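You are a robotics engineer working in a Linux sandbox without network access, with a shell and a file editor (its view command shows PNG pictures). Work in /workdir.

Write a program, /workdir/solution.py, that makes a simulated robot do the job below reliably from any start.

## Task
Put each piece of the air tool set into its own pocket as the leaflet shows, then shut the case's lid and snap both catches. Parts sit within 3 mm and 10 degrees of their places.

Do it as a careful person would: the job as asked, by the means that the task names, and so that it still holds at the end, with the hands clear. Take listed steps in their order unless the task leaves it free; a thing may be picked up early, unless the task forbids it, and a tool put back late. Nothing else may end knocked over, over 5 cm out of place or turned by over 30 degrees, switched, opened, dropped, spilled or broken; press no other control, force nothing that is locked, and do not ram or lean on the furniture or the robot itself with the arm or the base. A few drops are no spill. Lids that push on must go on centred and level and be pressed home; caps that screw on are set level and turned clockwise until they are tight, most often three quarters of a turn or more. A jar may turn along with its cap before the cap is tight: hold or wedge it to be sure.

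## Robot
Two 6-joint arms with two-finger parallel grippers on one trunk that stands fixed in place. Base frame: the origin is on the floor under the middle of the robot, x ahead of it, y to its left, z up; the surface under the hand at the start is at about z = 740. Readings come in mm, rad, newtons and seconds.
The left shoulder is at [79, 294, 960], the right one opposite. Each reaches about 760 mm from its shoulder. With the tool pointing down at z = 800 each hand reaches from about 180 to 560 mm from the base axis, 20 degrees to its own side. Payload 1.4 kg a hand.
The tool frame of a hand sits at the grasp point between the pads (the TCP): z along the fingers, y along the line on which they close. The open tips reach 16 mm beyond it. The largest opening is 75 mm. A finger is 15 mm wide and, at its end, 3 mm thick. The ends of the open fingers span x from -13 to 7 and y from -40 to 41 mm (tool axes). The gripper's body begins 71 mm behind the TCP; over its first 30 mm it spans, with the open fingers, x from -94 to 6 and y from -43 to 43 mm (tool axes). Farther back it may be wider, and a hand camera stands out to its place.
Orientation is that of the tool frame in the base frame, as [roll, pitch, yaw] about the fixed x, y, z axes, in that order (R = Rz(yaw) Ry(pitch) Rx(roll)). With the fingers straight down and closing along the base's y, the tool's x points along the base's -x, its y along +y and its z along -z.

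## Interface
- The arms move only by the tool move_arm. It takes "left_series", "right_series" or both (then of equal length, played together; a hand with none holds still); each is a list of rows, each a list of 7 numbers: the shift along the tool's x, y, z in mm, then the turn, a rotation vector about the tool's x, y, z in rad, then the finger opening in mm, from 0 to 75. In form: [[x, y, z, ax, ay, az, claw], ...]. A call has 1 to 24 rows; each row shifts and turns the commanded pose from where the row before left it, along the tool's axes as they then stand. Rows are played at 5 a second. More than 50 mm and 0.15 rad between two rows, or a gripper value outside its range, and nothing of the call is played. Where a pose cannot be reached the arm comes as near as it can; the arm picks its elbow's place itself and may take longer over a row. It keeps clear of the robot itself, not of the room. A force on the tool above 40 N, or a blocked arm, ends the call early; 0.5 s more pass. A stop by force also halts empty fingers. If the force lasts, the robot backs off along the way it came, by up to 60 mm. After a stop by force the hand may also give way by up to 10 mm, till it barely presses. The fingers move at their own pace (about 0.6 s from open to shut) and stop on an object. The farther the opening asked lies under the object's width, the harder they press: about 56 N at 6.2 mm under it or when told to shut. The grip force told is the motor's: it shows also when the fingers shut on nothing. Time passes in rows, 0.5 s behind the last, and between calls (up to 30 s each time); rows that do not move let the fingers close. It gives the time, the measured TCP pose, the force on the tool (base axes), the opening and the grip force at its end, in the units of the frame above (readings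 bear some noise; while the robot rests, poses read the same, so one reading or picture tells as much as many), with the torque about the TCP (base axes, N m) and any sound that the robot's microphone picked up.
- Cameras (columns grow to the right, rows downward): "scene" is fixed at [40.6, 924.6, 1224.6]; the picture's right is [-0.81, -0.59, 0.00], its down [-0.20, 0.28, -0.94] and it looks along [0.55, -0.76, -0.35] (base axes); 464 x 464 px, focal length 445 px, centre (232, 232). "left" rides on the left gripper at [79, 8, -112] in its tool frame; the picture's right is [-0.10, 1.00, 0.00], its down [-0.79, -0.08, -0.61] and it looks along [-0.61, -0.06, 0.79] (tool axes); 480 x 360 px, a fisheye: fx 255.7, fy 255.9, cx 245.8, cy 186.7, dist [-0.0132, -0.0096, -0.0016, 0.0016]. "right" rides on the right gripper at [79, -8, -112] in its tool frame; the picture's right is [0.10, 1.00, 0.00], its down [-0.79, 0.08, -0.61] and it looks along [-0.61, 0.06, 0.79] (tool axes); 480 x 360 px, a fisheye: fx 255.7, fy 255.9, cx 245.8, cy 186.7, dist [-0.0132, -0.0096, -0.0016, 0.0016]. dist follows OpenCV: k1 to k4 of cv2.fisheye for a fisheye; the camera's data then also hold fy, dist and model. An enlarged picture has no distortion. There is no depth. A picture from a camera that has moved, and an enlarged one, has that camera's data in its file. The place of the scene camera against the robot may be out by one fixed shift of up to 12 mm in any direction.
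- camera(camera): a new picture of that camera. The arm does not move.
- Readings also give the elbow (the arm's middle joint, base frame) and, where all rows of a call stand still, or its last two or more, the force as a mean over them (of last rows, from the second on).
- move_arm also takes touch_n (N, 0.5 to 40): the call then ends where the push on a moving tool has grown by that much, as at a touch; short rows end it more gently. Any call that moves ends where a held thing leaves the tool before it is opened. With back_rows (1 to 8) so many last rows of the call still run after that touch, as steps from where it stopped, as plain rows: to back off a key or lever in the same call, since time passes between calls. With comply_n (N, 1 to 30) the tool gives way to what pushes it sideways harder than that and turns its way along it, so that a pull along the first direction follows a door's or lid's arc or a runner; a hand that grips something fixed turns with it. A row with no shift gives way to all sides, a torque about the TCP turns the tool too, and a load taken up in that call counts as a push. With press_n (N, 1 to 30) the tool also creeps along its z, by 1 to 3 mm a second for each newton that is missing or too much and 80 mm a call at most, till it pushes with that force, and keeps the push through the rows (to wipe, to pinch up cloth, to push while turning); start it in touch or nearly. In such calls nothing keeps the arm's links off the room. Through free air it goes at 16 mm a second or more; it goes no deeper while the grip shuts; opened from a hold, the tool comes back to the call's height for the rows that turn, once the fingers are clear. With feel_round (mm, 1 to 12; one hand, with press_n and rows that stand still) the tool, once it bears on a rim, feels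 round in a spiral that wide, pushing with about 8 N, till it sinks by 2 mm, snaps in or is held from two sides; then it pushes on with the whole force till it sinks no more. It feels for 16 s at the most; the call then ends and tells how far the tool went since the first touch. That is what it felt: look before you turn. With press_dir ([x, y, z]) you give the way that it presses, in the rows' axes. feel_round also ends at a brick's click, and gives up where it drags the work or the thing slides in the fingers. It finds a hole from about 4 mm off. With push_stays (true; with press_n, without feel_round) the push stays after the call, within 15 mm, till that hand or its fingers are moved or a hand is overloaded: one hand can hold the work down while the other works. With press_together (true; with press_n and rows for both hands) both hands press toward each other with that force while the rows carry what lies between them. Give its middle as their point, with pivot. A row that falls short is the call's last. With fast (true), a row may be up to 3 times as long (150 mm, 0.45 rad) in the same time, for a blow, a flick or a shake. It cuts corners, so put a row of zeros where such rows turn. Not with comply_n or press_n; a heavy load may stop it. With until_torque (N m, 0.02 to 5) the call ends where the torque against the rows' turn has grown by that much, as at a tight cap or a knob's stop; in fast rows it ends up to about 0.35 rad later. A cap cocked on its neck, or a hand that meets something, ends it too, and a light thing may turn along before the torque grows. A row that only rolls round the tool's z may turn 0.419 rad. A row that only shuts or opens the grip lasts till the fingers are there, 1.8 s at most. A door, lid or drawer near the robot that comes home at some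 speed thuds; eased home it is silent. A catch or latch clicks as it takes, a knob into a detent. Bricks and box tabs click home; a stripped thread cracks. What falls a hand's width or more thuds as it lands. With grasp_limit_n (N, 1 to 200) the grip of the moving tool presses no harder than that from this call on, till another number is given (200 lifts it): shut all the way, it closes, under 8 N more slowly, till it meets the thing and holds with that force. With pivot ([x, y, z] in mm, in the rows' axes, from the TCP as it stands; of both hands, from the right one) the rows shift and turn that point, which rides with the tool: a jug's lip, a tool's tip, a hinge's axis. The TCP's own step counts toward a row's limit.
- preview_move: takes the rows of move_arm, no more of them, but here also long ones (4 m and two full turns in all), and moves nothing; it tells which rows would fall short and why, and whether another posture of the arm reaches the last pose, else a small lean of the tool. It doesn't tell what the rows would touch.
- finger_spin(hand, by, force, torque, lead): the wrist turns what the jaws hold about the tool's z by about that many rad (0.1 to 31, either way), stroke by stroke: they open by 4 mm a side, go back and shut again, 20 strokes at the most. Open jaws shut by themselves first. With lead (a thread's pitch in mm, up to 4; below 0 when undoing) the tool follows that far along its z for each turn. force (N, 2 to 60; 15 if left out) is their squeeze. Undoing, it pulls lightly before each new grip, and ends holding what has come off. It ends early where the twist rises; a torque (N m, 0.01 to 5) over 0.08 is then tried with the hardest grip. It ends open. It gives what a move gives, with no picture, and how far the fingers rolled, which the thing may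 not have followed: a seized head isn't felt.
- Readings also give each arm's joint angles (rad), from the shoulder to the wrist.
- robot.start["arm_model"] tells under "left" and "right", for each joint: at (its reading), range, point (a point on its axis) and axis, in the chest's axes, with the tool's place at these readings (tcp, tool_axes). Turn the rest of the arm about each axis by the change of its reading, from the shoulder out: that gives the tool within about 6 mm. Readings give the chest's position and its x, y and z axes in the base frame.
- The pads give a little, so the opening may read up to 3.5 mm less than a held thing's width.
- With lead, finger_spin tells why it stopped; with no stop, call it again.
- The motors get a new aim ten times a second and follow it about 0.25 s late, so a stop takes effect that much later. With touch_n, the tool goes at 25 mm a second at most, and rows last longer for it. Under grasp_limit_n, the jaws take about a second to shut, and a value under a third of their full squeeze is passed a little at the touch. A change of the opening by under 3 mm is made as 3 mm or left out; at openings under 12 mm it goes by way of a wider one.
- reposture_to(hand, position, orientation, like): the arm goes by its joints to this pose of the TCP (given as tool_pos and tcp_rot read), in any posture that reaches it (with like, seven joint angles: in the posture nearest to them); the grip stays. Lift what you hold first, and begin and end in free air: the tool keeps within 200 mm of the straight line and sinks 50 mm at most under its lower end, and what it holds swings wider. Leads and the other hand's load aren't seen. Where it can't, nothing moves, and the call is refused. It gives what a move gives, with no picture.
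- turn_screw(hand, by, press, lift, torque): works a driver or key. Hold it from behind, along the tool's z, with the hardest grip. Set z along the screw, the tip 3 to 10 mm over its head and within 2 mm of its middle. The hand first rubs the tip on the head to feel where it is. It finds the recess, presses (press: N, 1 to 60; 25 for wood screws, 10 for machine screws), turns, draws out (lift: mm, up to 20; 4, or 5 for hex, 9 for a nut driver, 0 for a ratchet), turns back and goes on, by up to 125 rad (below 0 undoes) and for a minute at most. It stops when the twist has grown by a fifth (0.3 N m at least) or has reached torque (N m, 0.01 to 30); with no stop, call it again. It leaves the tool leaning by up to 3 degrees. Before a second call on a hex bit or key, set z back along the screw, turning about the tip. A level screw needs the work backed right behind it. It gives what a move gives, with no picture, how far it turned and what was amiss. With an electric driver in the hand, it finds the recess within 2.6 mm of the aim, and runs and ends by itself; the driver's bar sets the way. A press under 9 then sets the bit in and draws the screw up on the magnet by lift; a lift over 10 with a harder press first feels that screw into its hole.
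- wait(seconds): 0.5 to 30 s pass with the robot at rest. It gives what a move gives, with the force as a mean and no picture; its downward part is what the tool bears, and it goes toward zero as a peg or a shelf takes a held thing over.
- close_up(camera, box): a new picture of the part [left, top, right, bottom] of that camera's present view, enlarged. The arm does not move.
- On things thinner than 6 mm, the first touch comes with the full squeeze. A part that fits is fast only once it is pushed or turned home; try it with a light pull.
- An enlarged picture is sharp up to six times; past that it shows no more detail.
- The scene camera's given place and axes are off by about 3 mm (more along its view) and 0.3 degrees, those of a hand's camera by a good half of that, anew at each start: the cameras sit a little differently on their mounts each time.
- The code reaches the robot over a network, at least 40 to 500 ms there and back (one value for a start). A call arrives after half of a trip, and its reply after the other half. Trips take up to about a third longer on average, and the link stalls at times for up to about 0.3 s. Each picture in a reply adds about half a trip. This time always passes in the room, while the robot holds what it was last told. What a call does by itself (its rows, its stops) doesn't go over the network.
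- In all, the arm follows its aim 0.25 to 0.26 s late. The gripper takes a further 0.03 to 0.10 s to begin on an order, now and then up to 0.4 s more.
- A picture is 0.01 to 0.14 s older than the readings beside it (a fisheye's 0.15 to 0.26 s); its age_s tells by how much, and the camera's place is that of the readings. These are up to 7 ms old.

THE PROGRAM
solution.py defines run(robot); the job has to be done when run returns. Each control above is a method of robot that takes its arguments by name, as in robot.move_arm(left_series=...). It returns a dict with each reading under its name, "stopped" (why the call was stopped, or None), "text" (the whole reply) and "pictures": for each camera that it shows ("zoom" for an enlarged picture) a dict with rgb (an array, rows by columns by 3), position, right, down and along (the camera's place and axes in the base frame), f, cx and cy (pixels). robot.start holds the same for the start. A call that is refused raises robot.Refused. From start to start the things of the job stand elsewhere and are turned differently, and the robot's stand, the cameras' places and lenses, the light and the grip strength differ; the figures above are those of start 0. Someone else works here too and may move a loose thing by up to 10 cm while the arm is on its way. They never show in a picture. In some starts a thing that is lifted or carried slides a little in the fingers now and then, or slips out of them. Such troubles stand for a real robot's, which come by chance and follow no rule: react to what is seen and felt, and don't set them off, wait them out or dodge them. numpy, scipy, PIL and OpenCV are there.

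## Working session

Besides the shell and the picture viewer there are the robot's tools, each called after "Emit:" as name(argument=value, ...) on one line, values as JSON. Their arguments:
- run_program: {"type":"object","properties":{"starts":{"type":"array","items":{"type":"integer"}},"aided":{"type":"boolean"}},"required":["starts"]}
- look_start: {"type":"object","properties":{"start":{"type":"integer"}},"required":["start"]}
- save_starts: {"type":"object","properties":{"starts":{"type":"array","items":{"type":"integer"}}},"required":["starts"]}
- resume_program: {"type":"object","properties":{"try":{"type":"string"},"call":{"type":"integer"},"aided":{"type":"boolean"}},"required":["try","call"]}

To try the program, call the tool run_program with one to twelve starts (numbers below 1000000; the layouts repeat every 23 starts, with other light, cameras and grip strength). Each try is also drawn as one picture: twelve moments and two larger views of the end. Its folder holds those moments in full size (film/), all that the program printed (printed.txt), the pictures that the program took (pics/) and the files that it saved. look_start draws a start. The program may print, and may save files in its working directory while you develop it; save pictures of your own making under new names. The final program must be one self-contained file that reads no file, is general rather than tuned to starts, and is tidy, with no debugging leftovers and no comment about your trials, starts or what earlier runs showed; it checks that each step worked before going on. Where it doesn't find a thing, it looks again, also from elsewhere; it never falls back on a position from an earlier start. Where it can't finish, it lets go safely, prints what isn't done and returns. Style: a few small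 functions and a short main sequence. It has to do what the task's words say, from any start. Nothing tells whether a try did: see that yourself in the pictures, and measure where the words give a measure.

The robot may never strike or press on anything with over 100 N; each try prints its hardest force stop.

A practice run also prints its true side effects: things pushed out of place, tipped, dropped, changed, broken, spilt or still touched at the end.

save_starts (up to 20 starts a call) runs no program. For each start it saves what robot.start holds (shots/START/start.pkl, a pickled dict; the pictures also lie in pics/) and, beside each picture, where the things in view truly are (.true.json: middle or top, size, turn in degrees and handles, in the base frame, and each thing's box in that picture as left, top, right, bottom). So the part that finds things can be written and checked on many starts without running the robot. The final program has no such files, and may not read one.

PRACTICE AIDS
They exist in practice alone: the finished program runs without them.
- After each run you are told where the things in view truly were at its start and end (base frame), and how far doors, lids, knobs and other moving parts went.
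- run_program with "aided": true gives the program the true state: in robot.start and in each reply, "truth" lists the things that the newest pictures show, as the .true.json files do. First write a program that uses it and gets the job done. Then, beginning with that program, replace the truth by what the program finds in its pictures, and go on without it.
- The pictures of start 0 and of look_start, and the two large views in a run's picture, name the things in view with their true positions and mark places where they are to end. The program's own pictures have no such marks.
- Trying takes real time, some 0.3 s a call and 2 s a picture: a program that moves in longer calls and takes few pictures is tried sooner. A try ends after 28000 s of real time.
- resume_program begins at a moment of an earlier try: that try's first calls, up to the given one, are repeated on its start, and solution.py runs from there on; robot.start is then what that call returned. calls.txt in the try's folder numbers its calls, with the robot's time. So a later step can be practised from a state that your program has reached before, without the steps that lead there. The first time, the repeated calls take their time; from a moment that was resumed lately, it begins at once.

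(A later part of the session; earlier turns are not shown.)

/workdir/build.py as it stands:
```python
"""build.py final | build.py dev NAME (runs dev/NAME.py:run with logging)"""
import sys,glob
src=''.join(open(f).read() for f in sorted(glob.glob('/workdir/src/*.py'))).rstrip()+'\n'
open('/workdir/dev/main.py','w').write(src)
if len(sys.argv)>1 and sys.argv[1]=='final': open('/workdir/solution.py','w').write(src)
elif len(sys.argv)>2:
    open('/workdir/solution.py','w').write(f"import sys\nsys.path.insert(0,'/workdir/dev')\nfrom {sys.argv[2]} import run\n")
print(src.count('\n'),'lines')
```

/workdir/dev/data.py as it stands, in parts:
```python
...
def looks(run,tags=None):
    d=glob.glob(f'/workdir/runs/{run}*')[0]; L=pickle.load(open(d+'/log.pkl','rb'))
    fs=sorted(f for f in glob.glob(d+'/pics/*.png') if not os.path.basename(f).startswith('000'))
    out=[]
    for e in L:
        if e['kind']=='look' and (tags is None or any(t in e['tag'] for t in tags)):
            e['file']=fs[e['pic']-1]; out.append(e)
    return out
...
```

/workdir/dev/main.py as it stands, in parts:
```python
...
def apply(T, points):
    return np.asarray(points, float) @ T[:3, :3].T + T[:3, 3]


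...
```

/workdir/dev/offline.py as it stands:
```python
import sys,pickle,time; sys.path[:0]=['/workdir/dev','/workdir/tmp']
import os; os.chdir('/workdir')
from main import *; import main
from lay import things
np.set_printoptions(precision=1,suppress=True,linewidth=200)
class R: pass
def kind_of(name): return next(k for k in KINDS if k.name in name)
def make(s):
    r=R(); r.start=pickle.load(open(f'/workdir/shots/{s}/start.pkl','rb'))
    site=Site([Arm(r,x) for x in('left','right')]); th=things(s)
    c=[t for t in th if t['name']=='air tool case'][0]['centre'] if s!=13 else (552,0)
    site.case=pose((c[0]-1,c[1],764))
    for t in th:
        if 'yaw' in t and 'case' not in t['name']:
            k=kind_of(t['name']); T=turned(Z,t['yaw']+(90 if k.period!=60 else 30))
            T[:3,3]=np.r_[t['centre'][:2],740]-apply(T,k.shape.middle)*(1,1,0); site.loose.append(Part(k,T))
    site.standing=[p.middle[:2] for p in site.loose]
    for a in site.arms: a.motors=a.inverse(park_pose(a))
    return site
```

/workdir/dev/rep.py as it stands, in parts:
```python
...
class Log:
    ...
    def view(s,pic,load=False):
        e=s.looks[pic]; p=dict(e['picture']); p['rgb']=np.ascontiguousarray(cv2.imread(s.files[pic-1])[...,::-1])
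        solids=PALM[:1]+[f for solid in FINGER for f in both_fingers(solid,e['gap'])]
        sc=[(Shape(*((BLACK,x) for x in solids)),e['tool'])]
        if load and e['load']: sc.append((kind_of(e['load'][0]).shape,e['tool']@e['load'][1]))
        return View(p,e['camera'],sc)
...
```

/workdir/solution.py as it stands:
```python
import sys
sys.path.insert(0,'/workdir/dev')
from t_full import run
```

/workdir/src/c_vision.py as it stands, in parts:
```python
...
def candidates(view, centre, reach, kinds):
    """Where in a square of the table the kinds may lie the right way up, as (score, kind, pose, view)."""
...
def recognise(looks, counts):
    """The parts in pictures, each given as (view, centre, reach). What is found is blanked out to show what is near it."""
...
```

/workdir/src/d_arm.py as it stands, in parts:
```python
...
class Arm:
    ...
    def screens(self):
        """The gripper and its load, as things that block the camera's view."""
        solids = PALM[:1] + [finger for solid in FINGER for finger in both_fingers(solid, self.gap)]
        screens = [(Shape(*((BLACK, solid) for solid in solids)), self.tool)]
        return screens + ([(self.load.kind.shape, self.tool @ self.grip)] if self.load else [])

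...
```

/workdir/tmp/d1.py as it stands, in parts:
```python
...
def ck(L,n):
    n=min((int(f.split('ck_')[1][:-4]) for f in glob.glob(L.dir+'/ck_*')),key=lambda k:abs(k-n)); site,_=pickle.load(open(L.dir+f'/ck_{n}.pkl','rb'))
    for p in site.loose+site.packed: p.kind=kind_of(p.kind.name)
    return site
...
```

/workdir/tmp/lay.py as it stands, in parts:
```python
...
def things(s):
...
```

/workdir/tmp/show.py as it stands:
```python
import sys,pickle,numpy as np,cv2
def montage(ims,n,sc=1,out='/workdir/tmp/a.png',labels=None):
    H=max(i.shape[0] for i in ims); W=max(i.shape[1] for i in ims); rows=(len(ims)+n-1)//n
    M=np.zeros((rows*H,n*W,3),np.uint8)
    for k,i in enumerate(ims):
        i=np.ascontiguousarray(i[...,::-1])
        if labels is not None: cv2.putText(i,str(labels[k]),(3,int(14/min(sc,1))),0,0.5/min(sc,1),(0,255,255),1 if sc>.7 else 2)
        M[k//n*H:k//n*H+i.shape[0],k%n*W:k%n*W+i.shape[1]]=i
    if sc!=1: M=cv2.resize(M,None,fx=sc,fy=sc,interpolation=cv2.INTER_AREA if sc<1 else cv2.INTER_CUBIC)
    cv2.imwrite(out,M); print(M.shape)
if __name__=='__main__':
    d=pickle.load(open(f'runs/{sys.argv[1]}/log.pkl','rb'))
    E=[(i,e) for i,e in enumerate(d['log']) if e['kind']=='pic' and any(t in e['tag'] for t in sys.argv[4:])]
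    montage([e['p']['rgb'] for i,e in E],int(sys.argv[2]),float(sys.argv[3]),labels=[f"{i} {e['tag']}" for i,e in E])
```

```bash
cd /workdir && cat src/f_find.py src/g_grasp.py src/h_handle.py
```

```text
# ---------------------------------------------------------------- finding the parts

def look_at_table(site, arm, point, radius):
    view = arm.look(np.asarray(point, float), radius)
    view.screens.append((TRAY, site.case))
    return view


def note_parts(site, parts):
    """Enter newly seen parts in place of the older entries that they supersede."""
    older = [old for old in site.loose if not any(overlap(old, new) for new in parts)]
    for kind, count in site.counts().items():
        seen = [part for part in parts if part.kind is kind]
        others = sorted((part for part in older if part.kind is kind),
                        key=lambda old: -min([norm(old.middle - new.middle) for new in seen], default=0))
        older = [part for part in older if part not in others[max(count - len(seen), 0):]]
    site.loose = older + parts
    site.standing += [part.middle[:2] for part in parts]


def table_looks(site, arm, aside):
    """Pictures of an arm's side of the table and of the ground behind the lid; aside shifts the places looked from."""
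    for x, pitch, range_ in ((300, 0, 390), (505, -15, 400), (710, -30, 430)):
        travel(site, arm, stand(site, arm, np.array([x, (330 + aside) * arm.sign, TABLE]), 0, pitch, range_))
        for y in (110, 330, 550):
            centre = np.array([x, y * arm.sign, TABLE + 10])
            yield look_at_table(site, arm, centre, 160), centre, 165
    centre = apply(site.case, (190, 60 * arm.sign, -14))
    travel(site, arm, stand(site, arm, centre, -65 * arm.sign, -25, 330 - aside / 3))
    yield look_at_table(site, arm, centre, 130), centre, 135


def survey(site, aside=0):
    looks = [look for arm in site.arms for look in table_looks(site, arm, aside)]
    note_parts(site, recognise(looks, site.counts()))


def look_again(site, arm, part):
    """A close look at a loose part and its neighbours. Gives whether it still lies about where it did."""
    kind, radius = part.kind, part.kind.radius + 45
    view = look_at_table(site, arm, part.middle, radius)
    T, met = track(view, kind, part.pose)
    seen = recognise([(view, part.middle, radius)], site.counts())
    there = [other for other in seen if overlap(other, part)]
    if there and there[0].kind is kind:
        turn = heading(inv(there[0].pose) @ part.pose)
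        T = there[0].pose @ turned(Z, round(turn / kind.period) * kind.period if kind.period else turn)
    elif there or met < 0.6:
        site.loose.remove(part)
        note_parts(site, recognise([(look_at_table(site, arm, part.middle, 170), part.middle, 170)], site.counts()))
        return False
    part.pose = raised(T, TABLE - T[2, 3])
    note_parts(site, [part] + [other for other in seen if other not in there])
    return True

# ---------------------------------------------------------------- planning a grasp

PINCH = np.array([-2.5, 0, 11])     # the spot between the fingertips that a part is held by, in the tool frame
PITCH_COSTS = {0: 0, -15: 0.3, -28: 1, 15: 1.2, -37: 2, -44: 3, 25: 3, -50: 4, -55: 6, -60: 8, -65: 11}
EASY = 9                            # the highest cost of a transfer that is fine enough for a pocket


@dataclass(eq=False)
class Grasp:
    arm: Arm
    hold: np.ndarray    # the tool's pose in the part's frame
    width: float
    opening: float
    lift: float         # how far above it the fingertips are well clear of the part


def strain(arm, T):
    """How awkward it is for an arm to go down to a pose; infinite where it cannot."""
    q = arm.inverse(T)
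    room = arm.room(q)
    if room > 0.03:
        room = min(room, arm.room(arm.inverse(raised(T, 40))))
    if room <= 0.03:
        return np.inf
    return 0.15 / room + 4 * max(0.9 - q[2], 0) + 0.3 * (abs(q[5]) + abs(q[4] - np.pi / 2))


def grasps(arms, part):
    """The (cost, grasp) within reach for a part where it lies, the easiest first."""
    heights, options = apply(part.pose, part.kind.shape.points)[:, 2], []
    for (frame, width, opening, cost), (pitch, extra) in itertools.product(part.kind.grips, PITCH_COSTS.items()):
        jaws = part.pose @ frame
        for flip in (90, -90) if abs(jaws[2, 0]) < 0.5 else ():
            T = hand(jaws[:3, 3], heading(jaws) + flip, pitch) @ pose(-PINCH)
            tips = max(jaws[2, 3], heights.min() + 3)
            T = raised(T, tips - apply(T, FINGER[0])[:, 2].min())
            options += [(cost + extra + 6 * abs(jaws[2, 0]) + strain(arm, T),
                         Grasp(arm, inv(part.pose) @ T, width, opening, heights.max() - tips + 22)) for arm in arms]
    return sorted((option for option in options if option[0] < np.inf), key=lambda option: option[0])


def can_lower(site, part, grasp, place, margin):
    """Whether the hand is clear of everything on its way down to the part at a place."""
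    arm, T, boxes = grasp.arm, place @ grasp.hold, site.boxes(grasp.arm, [part, 'idle arm'])
    return all(clearance(arm, arm.inverse(raised(T, up)), boxes, grasp.opening) > need
               for up, need in ((0, margin), (12, margin + 2), (grasp.lift, margin + 6)))


def can_take(site, part, grasp, margin=2):
    fingers = apply(grasp.hold, np.vstack(both_fingers(FINGER_SKIN, grasp.opening)))
    return part.kind.shape.apart(fingers) > 2 and can_lower(site, part, grasp, part.pose, margin)


def best_place(site, part, grasp, places, limit=np.inf, suits=lambda place: True):
    """The easiest (cost, place) under the limit at which a grasp can put a part down, or None."""
    options = [(extra + 1.5 * strain(grasp.arm, place @ grasp.hold), place) for extra, place in places]
    options = sorted((option for option in options if option[0] < limit), key=lambda option: option[0])
    return next((o for o in options if can_lower(site, part, grasp, o[1], 0.5) and suits(o[1])), None)


def best_transfer(site, part, arms, choose, limit=np.inf):
    """The easiest grasp for which choose(grasp, limit) finds a place, or None."""
    best = None
    for cost, grasp in grasps(arms, part):
        option = cost + 0.5 < limit and can_take(site, part, grasp) and choose(grasp, limit - cost)
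        if option:
            best, limit = grasp, cost + option[0] - 0.5
    return best


def lowest_tip(T, gap):
    return apply(T, np.vstack(both_fingers(FINGER[0], gap)))[:, 2].min()


def pocket_places(site, part, grasp):
    """The poses of a part as deep in a free pocket of its kind as the fingers can take it."""
    kind = part.kind
    seat = next(s for s in kind.seats if not any(p.kind is kind and distance(p.seat, s) < 9 for p in site.packed))
    tips = lowest_tip(grasp.hold, grasp.opening)
    seat = raised(site.case @ seat, max(kind.depth + 0.8 - tips, 0))
    return [(0, seat @ turned(Z, yaw)) for yaw in np.arange(0, 360, kind.period or 20) if tips > 3]


def pocket_chooser(site, part):
    """For best_transfer: puts the part into its pocket."""
    return lambda grasp, limit: best_place(site, part, grasp, pocket_places(site, part, grasp), limit)


def table_places(site, part, arm):
    """The poses of a part on free spots of the table near an arm."""
    boxes = tuple(column[1:] for column in site.boxes(arm, [part, 'idle arm']))
    bearing = np.vstack([apply(site.case, TRAY.points)[:, :2], *site.standing])
    low, high = bearing.min(0) + max(part.kind.radius - 35, 0), bearing.max(0)
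    spots = [np.array([x, y * arm.sign, TABLE]) for x in np.arange(max(low[0], 280), 570, 45) for y in range(30, 520, 55)
             if x < high[0] and low[1] < y * arm.sign < high[1]]
    rooms = [gap_to(boxes, spot[None] + Z * 10, part.kind.radius) for spot in spots]
    costs = [norm(spot - part.middle) / 200 + 60 / room if room > 20 else np.inf for spot, room in zip(spots, rooms)]
    return [(costs[i], pose(spots[i]) @ turned(Z, yaw) @ pose(part.kind.shape.middle * (-1, -1, 0)))
            for i in np.argsort(costs)[:6] if costs[i] < np.inf for yaw in range(0, 360, 30)]


def table_chooser(site, part, fussy=True):
    """For best_transfer: puts the part on the table; if fussy, only where it is easily packed from."""
    places = {arm: table_places(site, part, arm) for arm in site.arms}
    later = replace(site, lid=LID_OPEN, holder=None, loose=[other for other in site.loose if other is not part])
    known = {}

    def suits(place):
        moved = Part(part.kind, place)
        key = (*moved.middle.round(), round(heading(place)) % (part.kind.period or 1))
        if key not in known:
            known[key] = not fussy or best_transfer(later, moved, site.arms, pocket_chooser(later, moved), EASY - 2)
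        return known[key]

    return lambda grasp, limit: best_place(site, part, grasp, places[grasp.arm], limit, suits)

# ---------------------------------------------------------------- picking up and putting down

def see_load(arm, border=12, noise=1.0):
    """Measure how the part lies in the jaws; a shift in the picture of less than noise is ignored. Gives the view."""
    part, tool = arm.load, arm.tool
    view = arm.look(apply(tool @ arm.grip, part.kind.shape.middle), part.kind.radius + border)
    bare = View(view.picture, view.camera, view.screens[:1])
    slack, across = (0.7, 3, 3, 2, 0.3, 4 if part.kind.period else 0.1), heading(inv(arm.grip) @ turned(Z, 90))
    turns = [(0, 0, 0)] + [axis * angle for axis in (Y, Z) for angle in (-0.2, 0.2, -0.4, 0.4)]
    best = (None, 0)
    for shift, turn in itertools.product((0 * X, -5 * X, 5 * X, 5 * Z), turns):
        guess = tool @ pose(PINCH + shift, turn) @ pose(-PINCH) @ arm.grip
        found = fit(bare, part.kind.shape, guess, slack, (3, 2, 1.2, 0.8, 0.5), across)
        best = max(best, found, key=lambda entry: entry[1])
        if best[1] > 0.75:
            break
    if best[1] > 0.5:
        old, new = (apply(T, part.kind.skin) - view.eye for T in (tool @ arm.grip, best[0]))
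        if np.mean(norm(np.cross(unit(old), new), axis=1)) > noise:
            arm.grip = inv(tool) @ best[0]
    part.pose = tool @ arm.grip
    view.screens[1] = (part.kind.shape, part.pose)
    return view


def pick(site, part, grasp):
    """From above a part, take it and lift it clear."""
    arm = grasp.arm
    arm.opening = grasp.opening
    arm.line(raised(part.pose @ grasp.hold, grasp.lift - 8), 10, still=1)
    seen, met = track(look_at_table(site, arm, part.middle, part.kind.radius + 20), part.kind, part.pose)
    T = (seen if met > 0.55 else part.pose) @ grasp.hold
    if arm.lower(T, touch_n=18):
        arm.line(raised(T, grasp.lift))
        raise Trouble(f'the fingers met something on their way to the {part.kind.name}')
    arm.jaws(0, grasp_limit_n=40)
    if not -4 < arm.gap - grasp.width < 8:
        arm.jaws(grasp.opening)
        arm.line(raised(T, grasp.lift))
        raise Trouble(f'the jaws missed the {part.kind.name}')
    site.loose.remove(part)
    arm.load, arm.grasp = part, replace(grasp, width=arm.gap)
    arm.grip = pose((inv(arm.tool) @ T)[:3, 3] * (1, 0, 1)) @ inv(grasp.hold)
    arm.line(raised(T, 18), 6, still=1)
    see_load(arm, noise=0)


def fetch(site, part, grasp):
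    """Look at a part from close by and pick it up. Gives False where it lies so that the grasp no longer suits."""
    arm = grasp.arm
    for _ in range(2):
        arm.opening = min(grasp.opening + 15, 75)
        travel(site, arm, raised(part.pose @ grasp.hold, grasp.lift))
        if not (look_again(site, arm, part) and strain(arm, part.pose @ grasp.hold) < np.inf
                and can_take(site, part, grasp, -3)):
            return False
        if distance(arm.tool, raised(part.pose @ grasp.hold, grasp.lift)) < 20:
            break
    pick(site, part, grasp)
    return True


def release(arm):
    """Open the jaws and draw the hand up. Gives the part."""
    part, arm.load = arm.load, None
    arm.jaws(min(arm.grasp.width + 9, arm.grasp.opening))
    arm.line(raised(arm.tool, arm.grasp.lift + 5), 8, still=1)
    return part


def set_down(site, arm, place):
    """Stand the load on the table."""
    travel(site, arm, raised(place @ inv(arm.grip), 20))
    see_load(arm)
    arm.line(raised(place @ inv(arm.grip), -2), 2.5, still=1)
    site.loose.append(Part(release(arm).kind, place))


def sight_case(site, view):
    """The case's pose as the arm that took the picture has to aim at it."""
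    view.screens += [(part.kind.shape, part.pose) for part in site.packed]
    case, met = fit_case(view, site.case, (5, 3, 2, 1, 0.7, 0.5))
    if met < 0.6 or distance(case, site.case) > 12:
        raise Trouble('the case is not where it was')
    return case


def insert(site, arm, place):
    """Set the load into its pocket. Each miss tells how far the joints' friction and the eye for depth mislead."""
    kind, place, bias = arm.load.kind, inv(site.case) @ place, np.zeros(6)
    depth = -place[2, 3]
    travel(site, arm, raised(site.case @ place @ inv(arm.grip), depth + 15))
    for _ in range(14):
        aim = sight_case(site, see_load(arm, 50)) @ place @ pose(bias[:3], bias[3:]) @ inv(arm.grip)
        arm.follow([arm.inverse(raised(aim, depth + up)) for up in (9, -min(depth + 3, 7))], 2, still=1)
        view = arm.look(apply(site.case @ place, kind.shape.middle), kind.radius + 50)
        case, foot = sight_case(site, view), arm.tool @ arm.grip
        height, miss = (inv(case) @ foot)[2, 3], twist(inv(case @ place) @ foot)
        if height < -min(0.55 * depth, 3) or height < -1.3 and norm(miss[:2]) < 1.3:
            break
        ray = view.eye - foot[:3, 3]
        arm.grip = inv(arm.tool) @ pose(ray * -0.6 * np.clip(height, -1.3, 2.5) / ray[2]) @ foot
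        bias -= 0.4 * np.clip(twist(inv(case @ place) @ arm.tool @ arm.grip), -2.5, 2.5) * (1, 1, 0, 0, 0, 1)
        arm.line(raised(arm.tool, 16), 6, still=1)
    else:
        raise Trouble(f'the {kind.name} does not go into its pocket')
    if depth > 6:
        arm.line(raised(arm.tool, -2 - depth - height), 2, still=1)
    for _ in range(4):
        tips = lowest_tip(inv(case) @ arm.tool, arm.gap)
        if tips < 0:        # fingers that open inside a pocket wedge in it
            arm.line(raised(arm.tool, 1.5 - tips), 1.5, still=1)
    part = release(arm)
    part.seat = raised(place, depth - kind.depth)
    part.pose = site.case @ part.seat
    site.packed.append(part)


def is_seated(site, arm, part):
    """Whether a packed part shows where it belongs, from where the hand is."""
    view = arm.look(part.middle, part.kind.radius + 50)
    case = sight_case(site, view)
    view.screens = [screen for screen in view.screens if screen[1] is not part.pose] + [(TRAY, case)]
    slack = (1, 1, 0.005, 0.01, 0.01, 1 if part.kind.period else 0.01)
    seen, met = fit(view, part.kind.shape, case @ part.seat, slack, (2, 1.2, 0.8, 0.5))
    return met > 0.6 and distance(seen, case @ part.seat) < 2.2
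```

```bash
cd /workdir && cat src/i_lid.py src/j_main.py; cat dev/hook.py; cat dev/rep.py; cat n; cat py
```

```text
# ---------------------------------------------------------------- the lid and its catches

def lid_strain(site, arm):
    """How awkward it is for an arm to swing the lid by its tab; infinite where it cannot."""
    room = min(arm.room(arm.inverse(site.tab_pose(angle))) for angle in np.linspace(0, LID_OPEN, 10))
    return 1 / room if room > 0.02 else np.inf


def take_lid(site, arm):
    arm.opening = 75
    relocate_case(site, arm)
    T = site.tab_pose(site.lid)
    travel(site, arm, T @ pose(Z * -35))
    arm.line(T, 6)
    arm.jaws(0, grasp_limit_n=10)
    if abs(arm.gap - TAB_WIDTH) > 4:
        arm.jaws(75)
        arm.line(T @ pose(Z * -35), 8)
        raise Trouble('the jaws missed the tab of the lid')
    site.holder = arm


def swing_lid(site, angle, pace=12):
    arm, angles = site.holder, np.linspace(site.lid, angle, 15)
    park(site, site.other(arm))
    stopped = arm.follow([arm.inverse(site.tab_pose(a)) for a in angles[1:]], pace, still=1)
    site.lid = max(min(angles, key=lambda a: distance(site.tab_pose(a), arm.tool)) if stopped else angle, 0)
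    check(stopped)


def leave_lid(site):
    arm, site.holder = site.holder, None
    arm.jaws(75)
    arm.line(arm.tool @ pose(Z * -35) if site.lid else pose((-10, 0, 45)) @ arm.tool, 8)


def open_lid(site):
    swing_lid(site, LID_OPEN)
    leave_lid(site)


def shut_lid(site):
    take_lid(site, min(site.arms, key=lambda arm: lid_strain(site, arm)))
    swing_lid(site, 8)
    swing_lid(site, -2.5, 2.5)
    leave_lid(site)


def snap(site, arm, catch):
    """Push a catch's lever up and home with the flat of the shut fingers."""
    relocate_case(site, arm)
    fingers = turned(Y, -np.interp(site.case[0, 3], (410, 460), (28, 38))) @ hand((0, 0, 0), -90 * arm.sign)
    at = lambda x, z: site.case @ catch @ pose((x, 0, z)) @ fingers @ pose((1, 0, -16))
    arm.jaws(0)
    travel(site, arm, at(-45, 40))
    arm.lower(at(-45, 7))
    arm.follow([arm.inverse(at(x, z)) for x, z in ((-28, 8), (-17, 14), (-4, 21))], 4, still=2)
    for x in range(-4, 12, 4):
        if not arm.clicked:
            arm.run([arm.command + arm.inverse(at(x + 4, 21)) - arm.inverse(at(x, 21))], still=2)
    snapped = arm.clicked
    arm.line(at(-30, 55), 8)
    arm.opening = 75
    if not snapped:
        raise Trouble('a catch did not click')

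# ---------------------------------------------------------------- the job

def to_pocket(site, part):
    return best_transfer(site, part, site.free_arms(), pocket_chooser(site, part), EASY)


def to_table(site, part, fussy):
    return best_transfer(site, part, site.free_arms(), table_chooser(site, part, fussy))


def put_away(site, arm, for_pocket):
    """Put the load into its pocket if that is wanted and can be done, else on the table."""
    part, grasp = arm.load, replace(arm.grasp, hold=inv(arm.grip))
    option = for_pocket and pocket_chooser(site, part)(grasp, np.inf)
    if option:
        insert(site, arm, option[1])
        arm.jaws(75)
        return is_seated(site, arm, part)
    option = table_chooser(site, part)(grasp, np.inf) or table_chooser(site, part, False)(grasp, np.inf)
    if not option:
        raise Trouble(f'no place to put the {part.kind.name} down')
    set_down(site, arm, option[1])


def within_reach(site, part):
    return any(can_take(site, part, grasp) for _, grasp in grasps(site.free_arms(), part))


def fetch_from_behind(site, part):
    """With the lid lowered by one hand, let the other bring out the part and all others that the lid is in the way of."""
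    holders = sorted((arm for arm in site.arms if lid_strain(site, arm) < np.inf), key=lambda arm: lid_strain(site, arm))
    for fussy, angle, holder in itertools.product((True, False), (15, 2), holders):
        if to_table(replace(site, lid=angle, holder=holder), part, fussy):
            blocked = [part] + [other for other in site.loose if other is not part and not within_reach(site, other)]
            take_lid(site, holder)
            swing_lid(site, angle)
            for other in blocked * 2:
                grasp = other in site.loose and to_table(site, other, fussy)
                if grasp and fetch(site, other, grasp):
                    put_away(site, grasp.arm, False)
            return open_lid(site)
    raise Trouble(f'no way to get at the {part.kind.name}')


def search(site, kind):
    for aside in (0, -150, 100):
        survey(site, aside)
        if any(part.kind is kind for part in site.loose):
            return
    raise RuntimeError(f'the {kind.name} was not found')


def advance(site, kind):
    """Bring a part of the kind into its pocket, or one step nearer to it."""
    parts = [part for part in site.loose if part.kind is kind]
    if not parts:
        return search(site, kind)
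    for way, part in itertools.product(('pocket', 'good spot', 'any spot'), parts):
        grasp = to_pocket(site, part) if way == 'pocket' else to_table(site, part, way == 'good spot')
        if grasp:
            return fetch(site, part, grasp) and put_away(site, grasp.arm, way == 'pocket')
    fetch_from_behind(site, parts[0])


def pack(site, kind):
    for _ in range(6 * len(kind.seats)):
        if site.counts()[kind]:
            advance(site, kind)
    if site.counts()[kind]:
        raise Trouble(f'the {kind.name} cannot be brought to its pocket')


def recover(site):
    """Get the hands clear and empty, and the case's place known."""
    for arm in site.free_arms():
        if arm.tool[2, 3] < TABLE + 120:
            arm.line(raised(arm.tool, 50), 8)
    if not site.holder:
        relocate_case(site, min(site.arms, key=lambda arm: distance(arm.tool, site.case)))
    for arm in site.arms:
        if arm.load:
            put_away(site, arm, False)
    if site.holder:
        open_lid(site)


def insist(site, step, *args):
    """Do a step, trying again after trouble."""
    for attempt in range(6):
        try:
            if attempt:
                recover(site)
            return step(site, *args)
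        except Trouble as trouble:
            print(f'Setback: {trouble}.')
    raise Trouble('too many setbacks')


def run(robot):
    site = Site([Arm(robot, side) for side in ('left', 'right')])
    site.case = search_case(site)
    calibrate(site)
    survey(site)
    for kind in KINDS:
        insist(site, pack, kind)
    insist(site, shut_lid)
    for arm, catch in zip(site.arms, CATCHES):
        insist(site, snap, arm, catch)
    for arm in site.arms:
        park(site, arm)
"""dev-only logging round main"""
import sys,pickle,time,traceback; sys.path.insert(0,'/workdir/dev')
import numpy as np, main
from numpy.linalg import inv,norm
np.set_printoptions(precision=1,suppress=True,linewidth=200)
LOG=[]; F=None; STATE={}
def say(*a,show=False):
    global F
    if F is None: F=open('notes.txt','w')
    s=' '.join(f'{v:.2f}' if isinstance(v,(float,np.floating)) else str(v) for v in a)
    F.write(f"[{STATE.get('n',0)}] {s}\n"); F.flush()
    if show: print(s)
class Spy:
    def __init__(s,robot): s._r=robot; s.start=robot.start; s.Refused=robot.Refused; STATE.update(n=0,pic=0,last=robot.start); LOG.append(dict(kind='start',start=robot.start))
    def __getattr__(s,name):
        f=getattr(s._r,name)
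        def g(**kw):
            r=f(**kw); STATE['n']+=1
            if r.get('pictures'): STATE['pic']+=1
            if name in('move_arm','reposture_to','wait'):
                STATE['last']=r
                LOG.append(dict(kind='move',n=STATE['n'],kw=kw,r={k:v for k,v in r.items() if k!='pictures'}))
                extra=[l for l in r['text'].split('\n') if not l.startswith(('time','left_','right_','chest','left joints','right joints'))]
                if extra or r['stopped']: say('   reply:',r['stopped'],extra)
            if r.get('truth'): STATE['truth']=r['truth']
            return r
        return g
_look=main.Arm.look
def look(self,*a,**k):
    v=_look(self,*a,**k); v.pic=STATE['pic']
    LOG.append(dict(kind='look',n=STATE['n'],pic=v.pic,side=self.side,camera=v.camera,tool=self.tool,gap=self.gap,motors=self.motors,command=self.command,play=self.play,errors=self.errors,
        picture={k:x for k,x in v.picture.items() if k!='rgb'},truth=STATE.get('truth'),tag=STATE.get('tag') or sys._getframe(1).f_code.co_name,load=(self.load.kind.name,self.grip) if self.load else None))
    return v
main.Arm.look=look
def scene(robot,box=None):
    r=robot.camera(camera='scene') if box is None else robot.close_up(camera='scene',box=box)
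    return r['pictures']['scene' if box is None else 'zoom']
def scene_at(robot,point,radius):
    if 'scene' not in STATE: STATE['scene']=robot.start.get('pictures',{}).get('scene') or scene(robot)
    p=STATE['scene']; v=main.View(p,main.camera_pose(p)); c=v.project(np.array(point,float)); h=max(20,p['f']*radius/np.linalg.norm(point-v.eye))
    c=np.clip(c,h,464-h); return scene(robot,[int(x) for x in np.r_[c-h,c+h]])
def wrap(fn):
    def run(robot):
        t=time.time()
        try: fn(Spy(robot))
        except Exception: s=traceback.format_exc(); say(s); print(s.strip().split("\n")[-1][:200])
        finally:
            pickle.dump(LOG,open('log.pkl','wb')); say('real',time.time()-t,'cpu',time.process_time(),'calls',STATE['n'],'pics',STATE['pic'],show=True)
    return run

import copy,os,glob
def checkpoint(site,name):
    robots=[a.robot for a in site.arms]
    for a in site.arms: a.robot=None
    pickle.dump((site,STATE['n']),open(f'ck_{name}.pkl','wb'))
    for a,r in zip(site.arms,robots): a.robot=r
    say('checkpoint',name,STATE['n'])
def restore(robot,run,name):
    site,n=pickle.load(open(glob.glob(f'/workdir/runs/{run}*/ck_{name}.pkl')[0],'rb')); STATE['n']=n
    for a in site.arms: a.robot=robot
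    for p in site.loose+site.packed+[a.load for a in site.arms if a.load]: p.kind=next(k for k in main.KINDS if k.name==p.kind.name)
    return site

def trace(name,fmt,before=None):
    if not hasattr(main,name): return
    f=getattr(main,name)
    def g(*a,**k):
        if before: before(*a,**k)
        r=f(*a,**k)
        if fmt: fmt(r,*a,**k)
        return r
    setattr(main,name,g)
deg=np.degrees
def tw(T): t=main.twist(T); return np.r_[t[:3],deg(t[3:])]
def truth(name,near=None):
    ts=[t for t in STATE.get('truth') or [] if name in t['name']]
    return min(ts,key=lambda t:0 if near is None else norm(np.array(t['centre'])-near)) if ts else None
def true_in_case(part):
    c=truth('air tool case') or STATE.get('truecase'); STATE['truecase']=c; t=truth(part.kind.name,part.middle)
    if not(c and t): return ''
    return f"TRUE {np.array(t['centre'])-c['centre']-[0,0,12]} yaw {t['yaw']+90:.0f} tilt {t['tilt']} case {c['centre'][:2]} {c['yaw']}"
_fit=main.fit
def fit(view,shape,guess,*a,**k):
    T,m=_fit(view,shape,guess,*a,**k); name=next((x.name for x in main.KINDS if x.shape is shape),'case' if shape is None else 'other')
    LOG.append(dict(kind='fit',n=STATE['n'],pic=STATE['pic'],name=name,T=T,guess=guess,met=m,caller=sys._getframe(1).f_code.co_name)); STATE['met']=float(m); STATE['fits']=STATE.get('fits',[])+[m]; return T,m
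main.fit=fit
def _b(arm,*a,**k):
    STATE['fits']=[]
    if k.get('noise')==0: STATE['nom']=arm.grip
trace('see_load',lambda r,arm,*a,**k: say('  load pic',STATE['pic'],'met',float(max(STATE['fits'])),'n',len(STATE['fits']),'gap',arm.gap,'grip',tw(arm.grip@STATE.get('hold',np.eye(4)))),_b)
def _sp(r,site,view):
    arm=next((a for a in site.arms if a.load),None)
    if not arm or 'place' not in STATE: return
    place=STATE['place']; P=inv(r)@arm.tool@arm.grip; m=tw(inv(place)@P)
    say('    case met',STATE['met'],'miss',m,'z',P[2,3],'znom',(inv(r)@arm.tool@STATE['nom'])[2,3],'mid',main.apply(P,arm.load.kind.shape.middle),true_in_case(arm.load)[:48])
trace('sight_case',_sp)
def _ins(site,arm,place): STATE['place']=inv(site.case)@place; T=place@inv(arm.grip); say(' INSERT yaw',round(main.heading(T@main.turned(main.Z,180))),'pitch',round(main.tilt(T))-180,'q',arm.inverse(T).round(2).tolist(),'z',STATE['place'][2,3])
trace('insert',None,_ins)
trace('set_down',None,lambda site,grasp,place: say(' SET DOWN',place[:2,3],main.heading(place)))
def _pick(site,part,grasp):
    STATE['hold']=grasp.hold; T=part.pose@grasp.hold
    say('PICK',part.kind.name,grasp.arm.side,part.middle,'z0',part.pose[2,3]-740,'yaw',round(main.heading(T@main.turned(main.Z,180))),'pitch',round(main.tilt(T))-180,'w',grasp.width,'t',STATE['last'].get('time'))
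trace('pick',None,_pick)
trace('look_again',lambda r,site,arm,part: say('  again pic',STATE['pic'],part.kind.name,r and (part.middle-STATE['was'][0],round(main.heading(part.pose)-STATE['was'][1]))),lambda site,arm,part: STATE.update(was=(part.middle,main.heading(part.pose))))

def _seat(r,site,arm,part):
    f=LOG[-1]; say('  SEATED' if r else '  NOT SEATED','pic',STATE['pic'],part.kind.name,'met',float(f['met']),tw(inv(f['guess'])@f['T'])[[0,1,5]],'mid',main.apply(part.seat,part.kind.shape.middle),true_in_case(part)[:48])
trace('is_seated',_seat)
trace('survey',lambda r,site,*a,**k: say('SURVEY pic',STATE['pic'],a,k,'missing',[(x.name,n-sum(p.kind is x for p in site.loose)) for x,n in site.counts().items() if n>sum(p.kind is x for p in site.loose)]))
trace('relocate_case',lambda r,site,arm: say('RELOCATE pic',STATE['pic'],arm.side,'met',STATE['met'],site.case[:2,3],main.heading(site.case)))
trace('swing_lid',None,lambda site,a,*_: say('SWING',site.holder.side,site.lid,a,'gap',site.holder.gap))
trace('snap',lambda r,*a: say('SNAPPED'))
def _ck(name):
    def f(site,*a,**k):
        STATE['site']=site; checkpoint(site,str(STATE['n']))
    return f
trace('advance',None,_ck('a')); trace('recover',None,_ck('r')); trace('shut_lid',None,_ck('s'))
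main.print=lambda *a: say('>>',*a,show=True)
"""replay helpers: L=Log('018'); v=L.view(pic)"""
import sys,glob,pickle,os; sys.path[:0]=['/workdir/dev','/workdir/tmp']
from main import *; import main
from show import montage
np.set_printoptions(precision=1,suppress=True,linewidth=200)
def kind_of(name): return next(k for k in KINDS if name in k.name or k.name in name)
def tw(T): t=twist(T); return np.r_[t[:3],np.degrees(t[3:])]
class Log:
    def __init__(s,run):
        s.dir=glob.glob(f'/workdir/runs/{run}*')[0]; s.log=pickle.load(open(s.dir+'/log.pkl','rb'))
        s.files=sorted((f for f in glob.glob(s.dir+'/pics/*.png') if not os.path.basename(f).startswith('000')),key=lambda f:int(os.path.basename(f).split('_')[0]))
        n=int(open(s.dir+'/notes.txt').read().split()[-1]); s.files=s.files[len(s.files)-n:]
        s.looks={e['pic']:e for e in s.log if e['kind']=='look'}
    def view(s,pic,load=False):
        e=s.looks[pic]; p=dict(e['picture']); p['rgb']=np.ascontiguousarray(cv2.imread(s.files[pic-1])[...,::-1])
        solids=PALM[:1]+[f for solid in FINGER for f in both_fingers(solid,e['gap'])]
        sc=[(Shape(*((BLACK,x) for x in solids)),e['tool'])]
        if load and e['load']: sc.append((kind_of(e['load'][0]).shape,e['tool']@e['load'][1]))
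        return View(p,e['camera'],sc)
    def fits(s,pic): return [e for e in s.log if e['kind']=='fit' and e['pic']==pic]
def draw(v,items,scale=2):
    im=cv2.resize(v.picture['rgb'],None,fx=scale,fy=scale,interpolation=cv2.INTER_CUBIC)
    for shape,T,*c in items:
        pts=FOAM_EDGES[0] if shape is None else shape if isinstance(shape,np.ndarray) else shape.edges(apply(inv(T),v.eye))[0]
        for u in (v.project(apply(T,pts))+.5)*scale: 
            if abs(u).max()<5000: cv2.circle(im,tuple(int(x) for x in u),1,c[0] if c else (0,255,0),-1)
    return im
#!/bin/sh
# n RUN [from] [to] : notes without routine lines
awk -F'[][]' -v a=${2:-0} -v b=${3:-99999} '$2+0>=a && $2+0<=b && /^\[/' /workdir/runs/$1*/notes.txt | grep -v -e checkpoint ${X:+-e "$X"} | sed 's/  */ /g' | cut -c1-${W:-150}
#!/bin/sh
PYTHONPATH=$PYTHONPATH:/workdir/dev:/workdir/tmp exec python3 "$@"
```

```bash
cd /workdir && cat tmp/d3.py; cat dev/fake.py; cat tmp/d1.py; cat dev/ed.py; ls runs/025_start5 runs/026_start0; nproc
```

```text
from d1 import *
import time
from lay import things
for run in sys.argv[1:]:
    L=Log(run); s=int(run.split('start')[1]); site=ck(L,69); looks=[]
    pics=[p for p,e in L.looks.items() if e['tag']=='look_at_table'][:18]
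    for pic,(sg,x,y) in zip(pics,itertools.product((1,-1),(300,505,710),(110,330,550))):
        v=L.view(pic); v.screens.append((TRAY,site.case)); looks.append((v,np.array([x,y*sg,750.]),165))
    t=time.time(); parts=recognise(looks,{k:len(k.seats) for k in KINDS}); print(run,len(parts),round(time.time()-t),end=' ')
    for th in things(s%23):
        if 'yaw' in th and 'case' not in th['name']:
            c=[p for p in parts if p.kind.name in th['name']]; p=min(c,key=lambda p:norm(p.middle-th['centre'])) if c else None
            print(round(norm(p.middle-th["centre"])) if p else th["name"],end=" ")
    print()
"""offline: run the planning logic with a perfect robot"""
from offline import *
OUT=[]
def run_(self,commands,still=0,**o):
    if commands: self.motors=self.command=commands[-1]; self.play=np.zeros(6)
    self.clicked=True; self.gap=max(self.opening,getattr(self,'w',0)) if self.opening==0 else self.opening
Arm.run=run_
main.see_load=lambda arm,b=0,noise=0: setattr(arm.load,'pose',arm.tool@arm.grip)
main.look_again=lambda site,arm,part: True; main.track=lambda v,k,T,*a:(T,1)
def sp(site,arm): main.see_load(arm); return site.case
class V:
    eye=np.zeros(3)
main.look_at_table=lambda *a: V(); main.fit=lambda v,s,T,*a,**k:(T,1); Arm.look=lambda *a,**k:V(); main.sight_case=lambda site,v: site.case
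def follow(self,path,pace=35,**o):
    assert self.room(path[-1])>-0.02,(self.side,path[-1])
    self.run([self.motors_for(path[-1])])
    for _ in range(3): self.motors=self.motors+path[-1]-self.q
Arm.follow=follow
_pick=main.pick
def pick(site,part,g): g.arm.w=g.width; OUT.append(f'{part.kind.name[:3]}:{g.arm.side[0]}{round(tilt(part.pose@g.hold))-180}'); return _pick(site,part,g)
main.pick=pick
_sd=main.set_down
main.is_seated=lambda *a: True; main.relocate_case=lambda *a: None
_tl=main.take_lid
def tl(site,arm): arm.w=50; OUT.append('LID'+arm.side[0]); _tl(site,arm)
main.take_lid=tl
_sw=main.swing_lid
def sw(site,a,*b): OUT.append(f'({a:.0f})'); _sw(site,a,*b)
main.swing_lid=sw
def sd(site,g,place): OUT[-1]+=f'>({place[0,3]:.0f},{place[1,3]:.0f})'; return _sd(site,g,place)
main.set_down=sd
_route=main.route; RT=[]
def route(site,arm,goal,margin):
    t=time.time(); r=_route(site,arm,goal,margin); t=time.time()-t
    if r: RT.append((t,sum(stride(a,b) for a,b in zip([arm.q]+r,r)),stride(arm.q,goal)))
    else: OUT.append(f'[no{margin} {t:.0f}s]')
    return r
main.route=route
if __name__=='__main__':
  for s in map(int,sys.argv[1:]):
    site=make(s); OUT.clear(); t=time.time()
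    for kind in KINDS:
        for _ in range(8):
            if not site.counts()[kind]: break
            try: main.advance(site,kind)
            except Trouble as e: OUT.append(f'!!{e}'); break
        if any(a.load for a in site.arms): break
    try:
        main.shut_lid(site); [main.snap(site,a,c) for a,c in zip(site.arms,CATCHES)]
    except Trouble as e: OUT.append(f'!!{e}')
    print(s,round(time.time()-t),'route',np.sum(RT,0).round(),*OUT,flush=True); RT.clear()
from rep import *
def ck(L,n):
    n=min((int(f.split('ck_')[1][:-4]) for f in glob.glob(L.dir+'/ck_*')),key=lambda k:abs(k-n)); site,_=pickle.load(open(L.dir+f'/ck_{n}.pkl','rb'))
    for p in site.loose+site.packed: p.kind=kind_of(p.kind.name)
    return site
if __name__=='__main__':
  for run,n,name,pics in (('024_start5',69,'straight',(40,41)),('024_start2',216,'nipple',(90,91,92))):
    L=Log(run); site=ck(L,n); part=[p for p in site.loose if name in p.kind.name][0]; print(part.middle,heading(part.pose))
    for pic in pics:
        v=L.view(pic); v.screens.append((TRAY,site.case)); print(pic,v.wood,v.eye)
        for s,k,T,_ in candidates(v,part.middle,part.kind.radius+45,KINDS):
            T2,m=fit(v,k.shape,T,(4,4,.2,.3,.3,10)); print('  ',k.name,round(s,2),apply(T,k.shape.middle),round(heading(T)),round(m,2),apply(T2,k.shape.middle))
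        print('   logged',[(f['name'][:5],round(f['met'],2)) for f in L.fits(pic)])
def sub(f,*pairs):
    f='/workdir/'+f; s=open(f).read()
    for a,b in zip(pairs[::2],pairs[1::2]):
        assert s.count(a)==1,(f,a,s.count(a)); s=s.replace(a,b)
    open(f,'w').write(s)
def between(f,a,b,new):
    f='/workdir/'+f; s=open(f).read(); i=s.index(a); j=s.index(b,i+1) if b else len(s)
    open(f,'w').write(s[:i]+new+s[j:])
runs/025_start5:
calls.txt
ck_102.pkl
ck_126.pkl
ck_149.pkl
ck_173.pkl
ck_192.pkl
ck_221.pkl
ck_250.pkl
ck_273.pkl
ck_325.pkl
ck_358.pkl
ck_377.pkl
ck_395.pkl
ck_401.pkl
ck_69.pkl
ck_88.pkl
film
film.png
log.pkl
notes.txt
pics
printed.txt
solution.py

runs/026_start0:
R.pkl
calls.txt
film
film.png
log.pkl
notes.txt
pics
printed.txt
solution.py
2
```

View /workdir/start0/pics/000_scene.png

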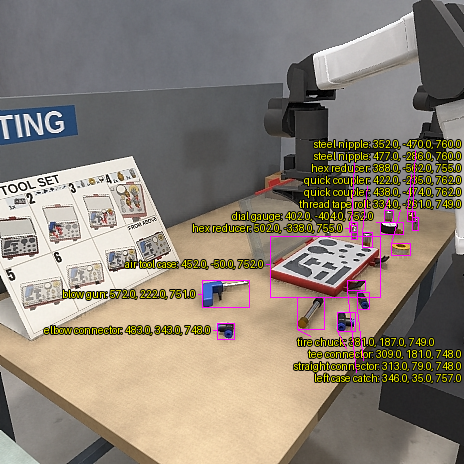

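```bash
cd /workdir && cat > tmp/d4.py <<'E'
from d1 import *
from lay import things
run='025_start5'
L=Log(run); s=5; site=ck(L,69); looks=[]
pics=[p for p,e in L.looks.items() if e['tag']=='look_at_table'][:18]
for pic,(sg,x,y) in zip(pics,itertools.product((1,-1),(300,505,710),(110,330,550))):
    v=L.view(pic); v.pic=pic; v.screens.append((TRAY,site.case)); looks.append((v,np.array([x,y*sg,750.]),165))
print([th['centre'] for th in things(5) if 'nipple' in th['name']])
k=kind_of('nipple')
for look in looks:
    for sc,kk,T,v in candidates(*look,[k]):
        T2,m=fit(v,k.shape,T,(5,5,2,.3,.3,10)); print(v.pic,round(sc,2),round(m,2),apply(T2,k.shape.middle))
parts=recognise(looks,{k:len(k.seats) for k in KINDS})
print([p.middle for p in parts if p.kind is k])
E
./py tmp/d4.py; (./py dev/fake.py 0 1 2 3 > tmp/f1.txt 2>&1 &)
```

```text
[[461.0, -334.0, 760.0], [490.0, -192.0, 760.0], [438.0, -378.0, 760.0]]
25 0.35 0.39 [645.4  91.5 761.1]
26 0.36 0.48 [375.6 384.  761.3]
27 0.38 0.54 [374.6 384.  760.7]
31 0.36 0.42 [ 318.2 -242.9  758.9]
31 0.35 0.23 [ 391.6 -184.3  761.5]
32 0.34 0.4 [ 318.6 -242.7  758.5]
32 0.31 0.43 [ 351.4 -292.6  760.2]
32 0.36 0.25 [ 390.8 -183.6  761.2]
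32 0.52 0.74 [ 443.2 -388.9  756.7]
33 0.31 0.75 [ 441.9 -388.1  759.1]
34 0.32 0.41 [ 382.5 -183.5  760.6]
34 0.37 0.54 [ 493.3 -203.8  758.9]
35 0.33 0.72 [ 359.  -292.2  761.8]
35 0.45 0.5 [ 439.7 -388.6  759.3]
35 0.52 0.52 [ 463.6 -345.2  758.6]
35 0.44 0.57 [ 492.9 -204.3  759.3]
36 0.35 0.54 [ 439.3 -388.6  759.8]
[array([ 443.2, -388.9,  760.5]), array([ 465. , -344.8,  760.5])]
```

```bash
cd /workdir && sleep 200; cat tmp/f1.txt; python3 build.py dev t_full
```

```text
0 14 route [    9. 20862. 17111.] str:l0 elb:l0 tee:l-15 tir:l0 blo:l-28 ste:r0 ste:r0 ste:r0 tap:r0 dia:r-28 hex:r-15 hex:r0 qui:r0 qui:r0 LIDr (8) (-2)
1 28 route [    8. 27483. 21681.] str:l0 elb:l0 tee:l-37>(530,463) tee:l-15 tir:l0 blo:l-37>(549,382) blo:l-15 ste:r-28 ste:r-15 ste:r-15 tap:r-28 LIDl (2) dia:r-50>(545,-255) (108) dia:r-28 hex:r-28 hex:r0 qui:r-44 qui:r-28 LIDl (8) (-2)
2 17 route [    7. 27228. 21481.] str:l0 elb:l0 tee:l-28 tir:l-15 blo:l-28>(528,393) blo:l-15 ste:r-15 ste:r0 LIDr (15) ste:l-60>(567,305) (108) ste:l-15 tap:r-15 dia:r-28 hex:r-28 hex:r-28 qui:r0 qui:r0 LIDl (8) (-2)
3 22 route [    7. 30141. 24306.] str:l0 elb:l0 tee:l-15 tir:l0 blo:l-15>(543,437) blo:l-15 ste:r0 ste:r0 LIDl (15) ste:r-44>(430,-250) (108) ste:r0 tap:r-28 dia:r-15 hex:l-28 hex:r-15 qui:r-15 qui:r-37 LIDl (8) (-2)
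1505 lines
```

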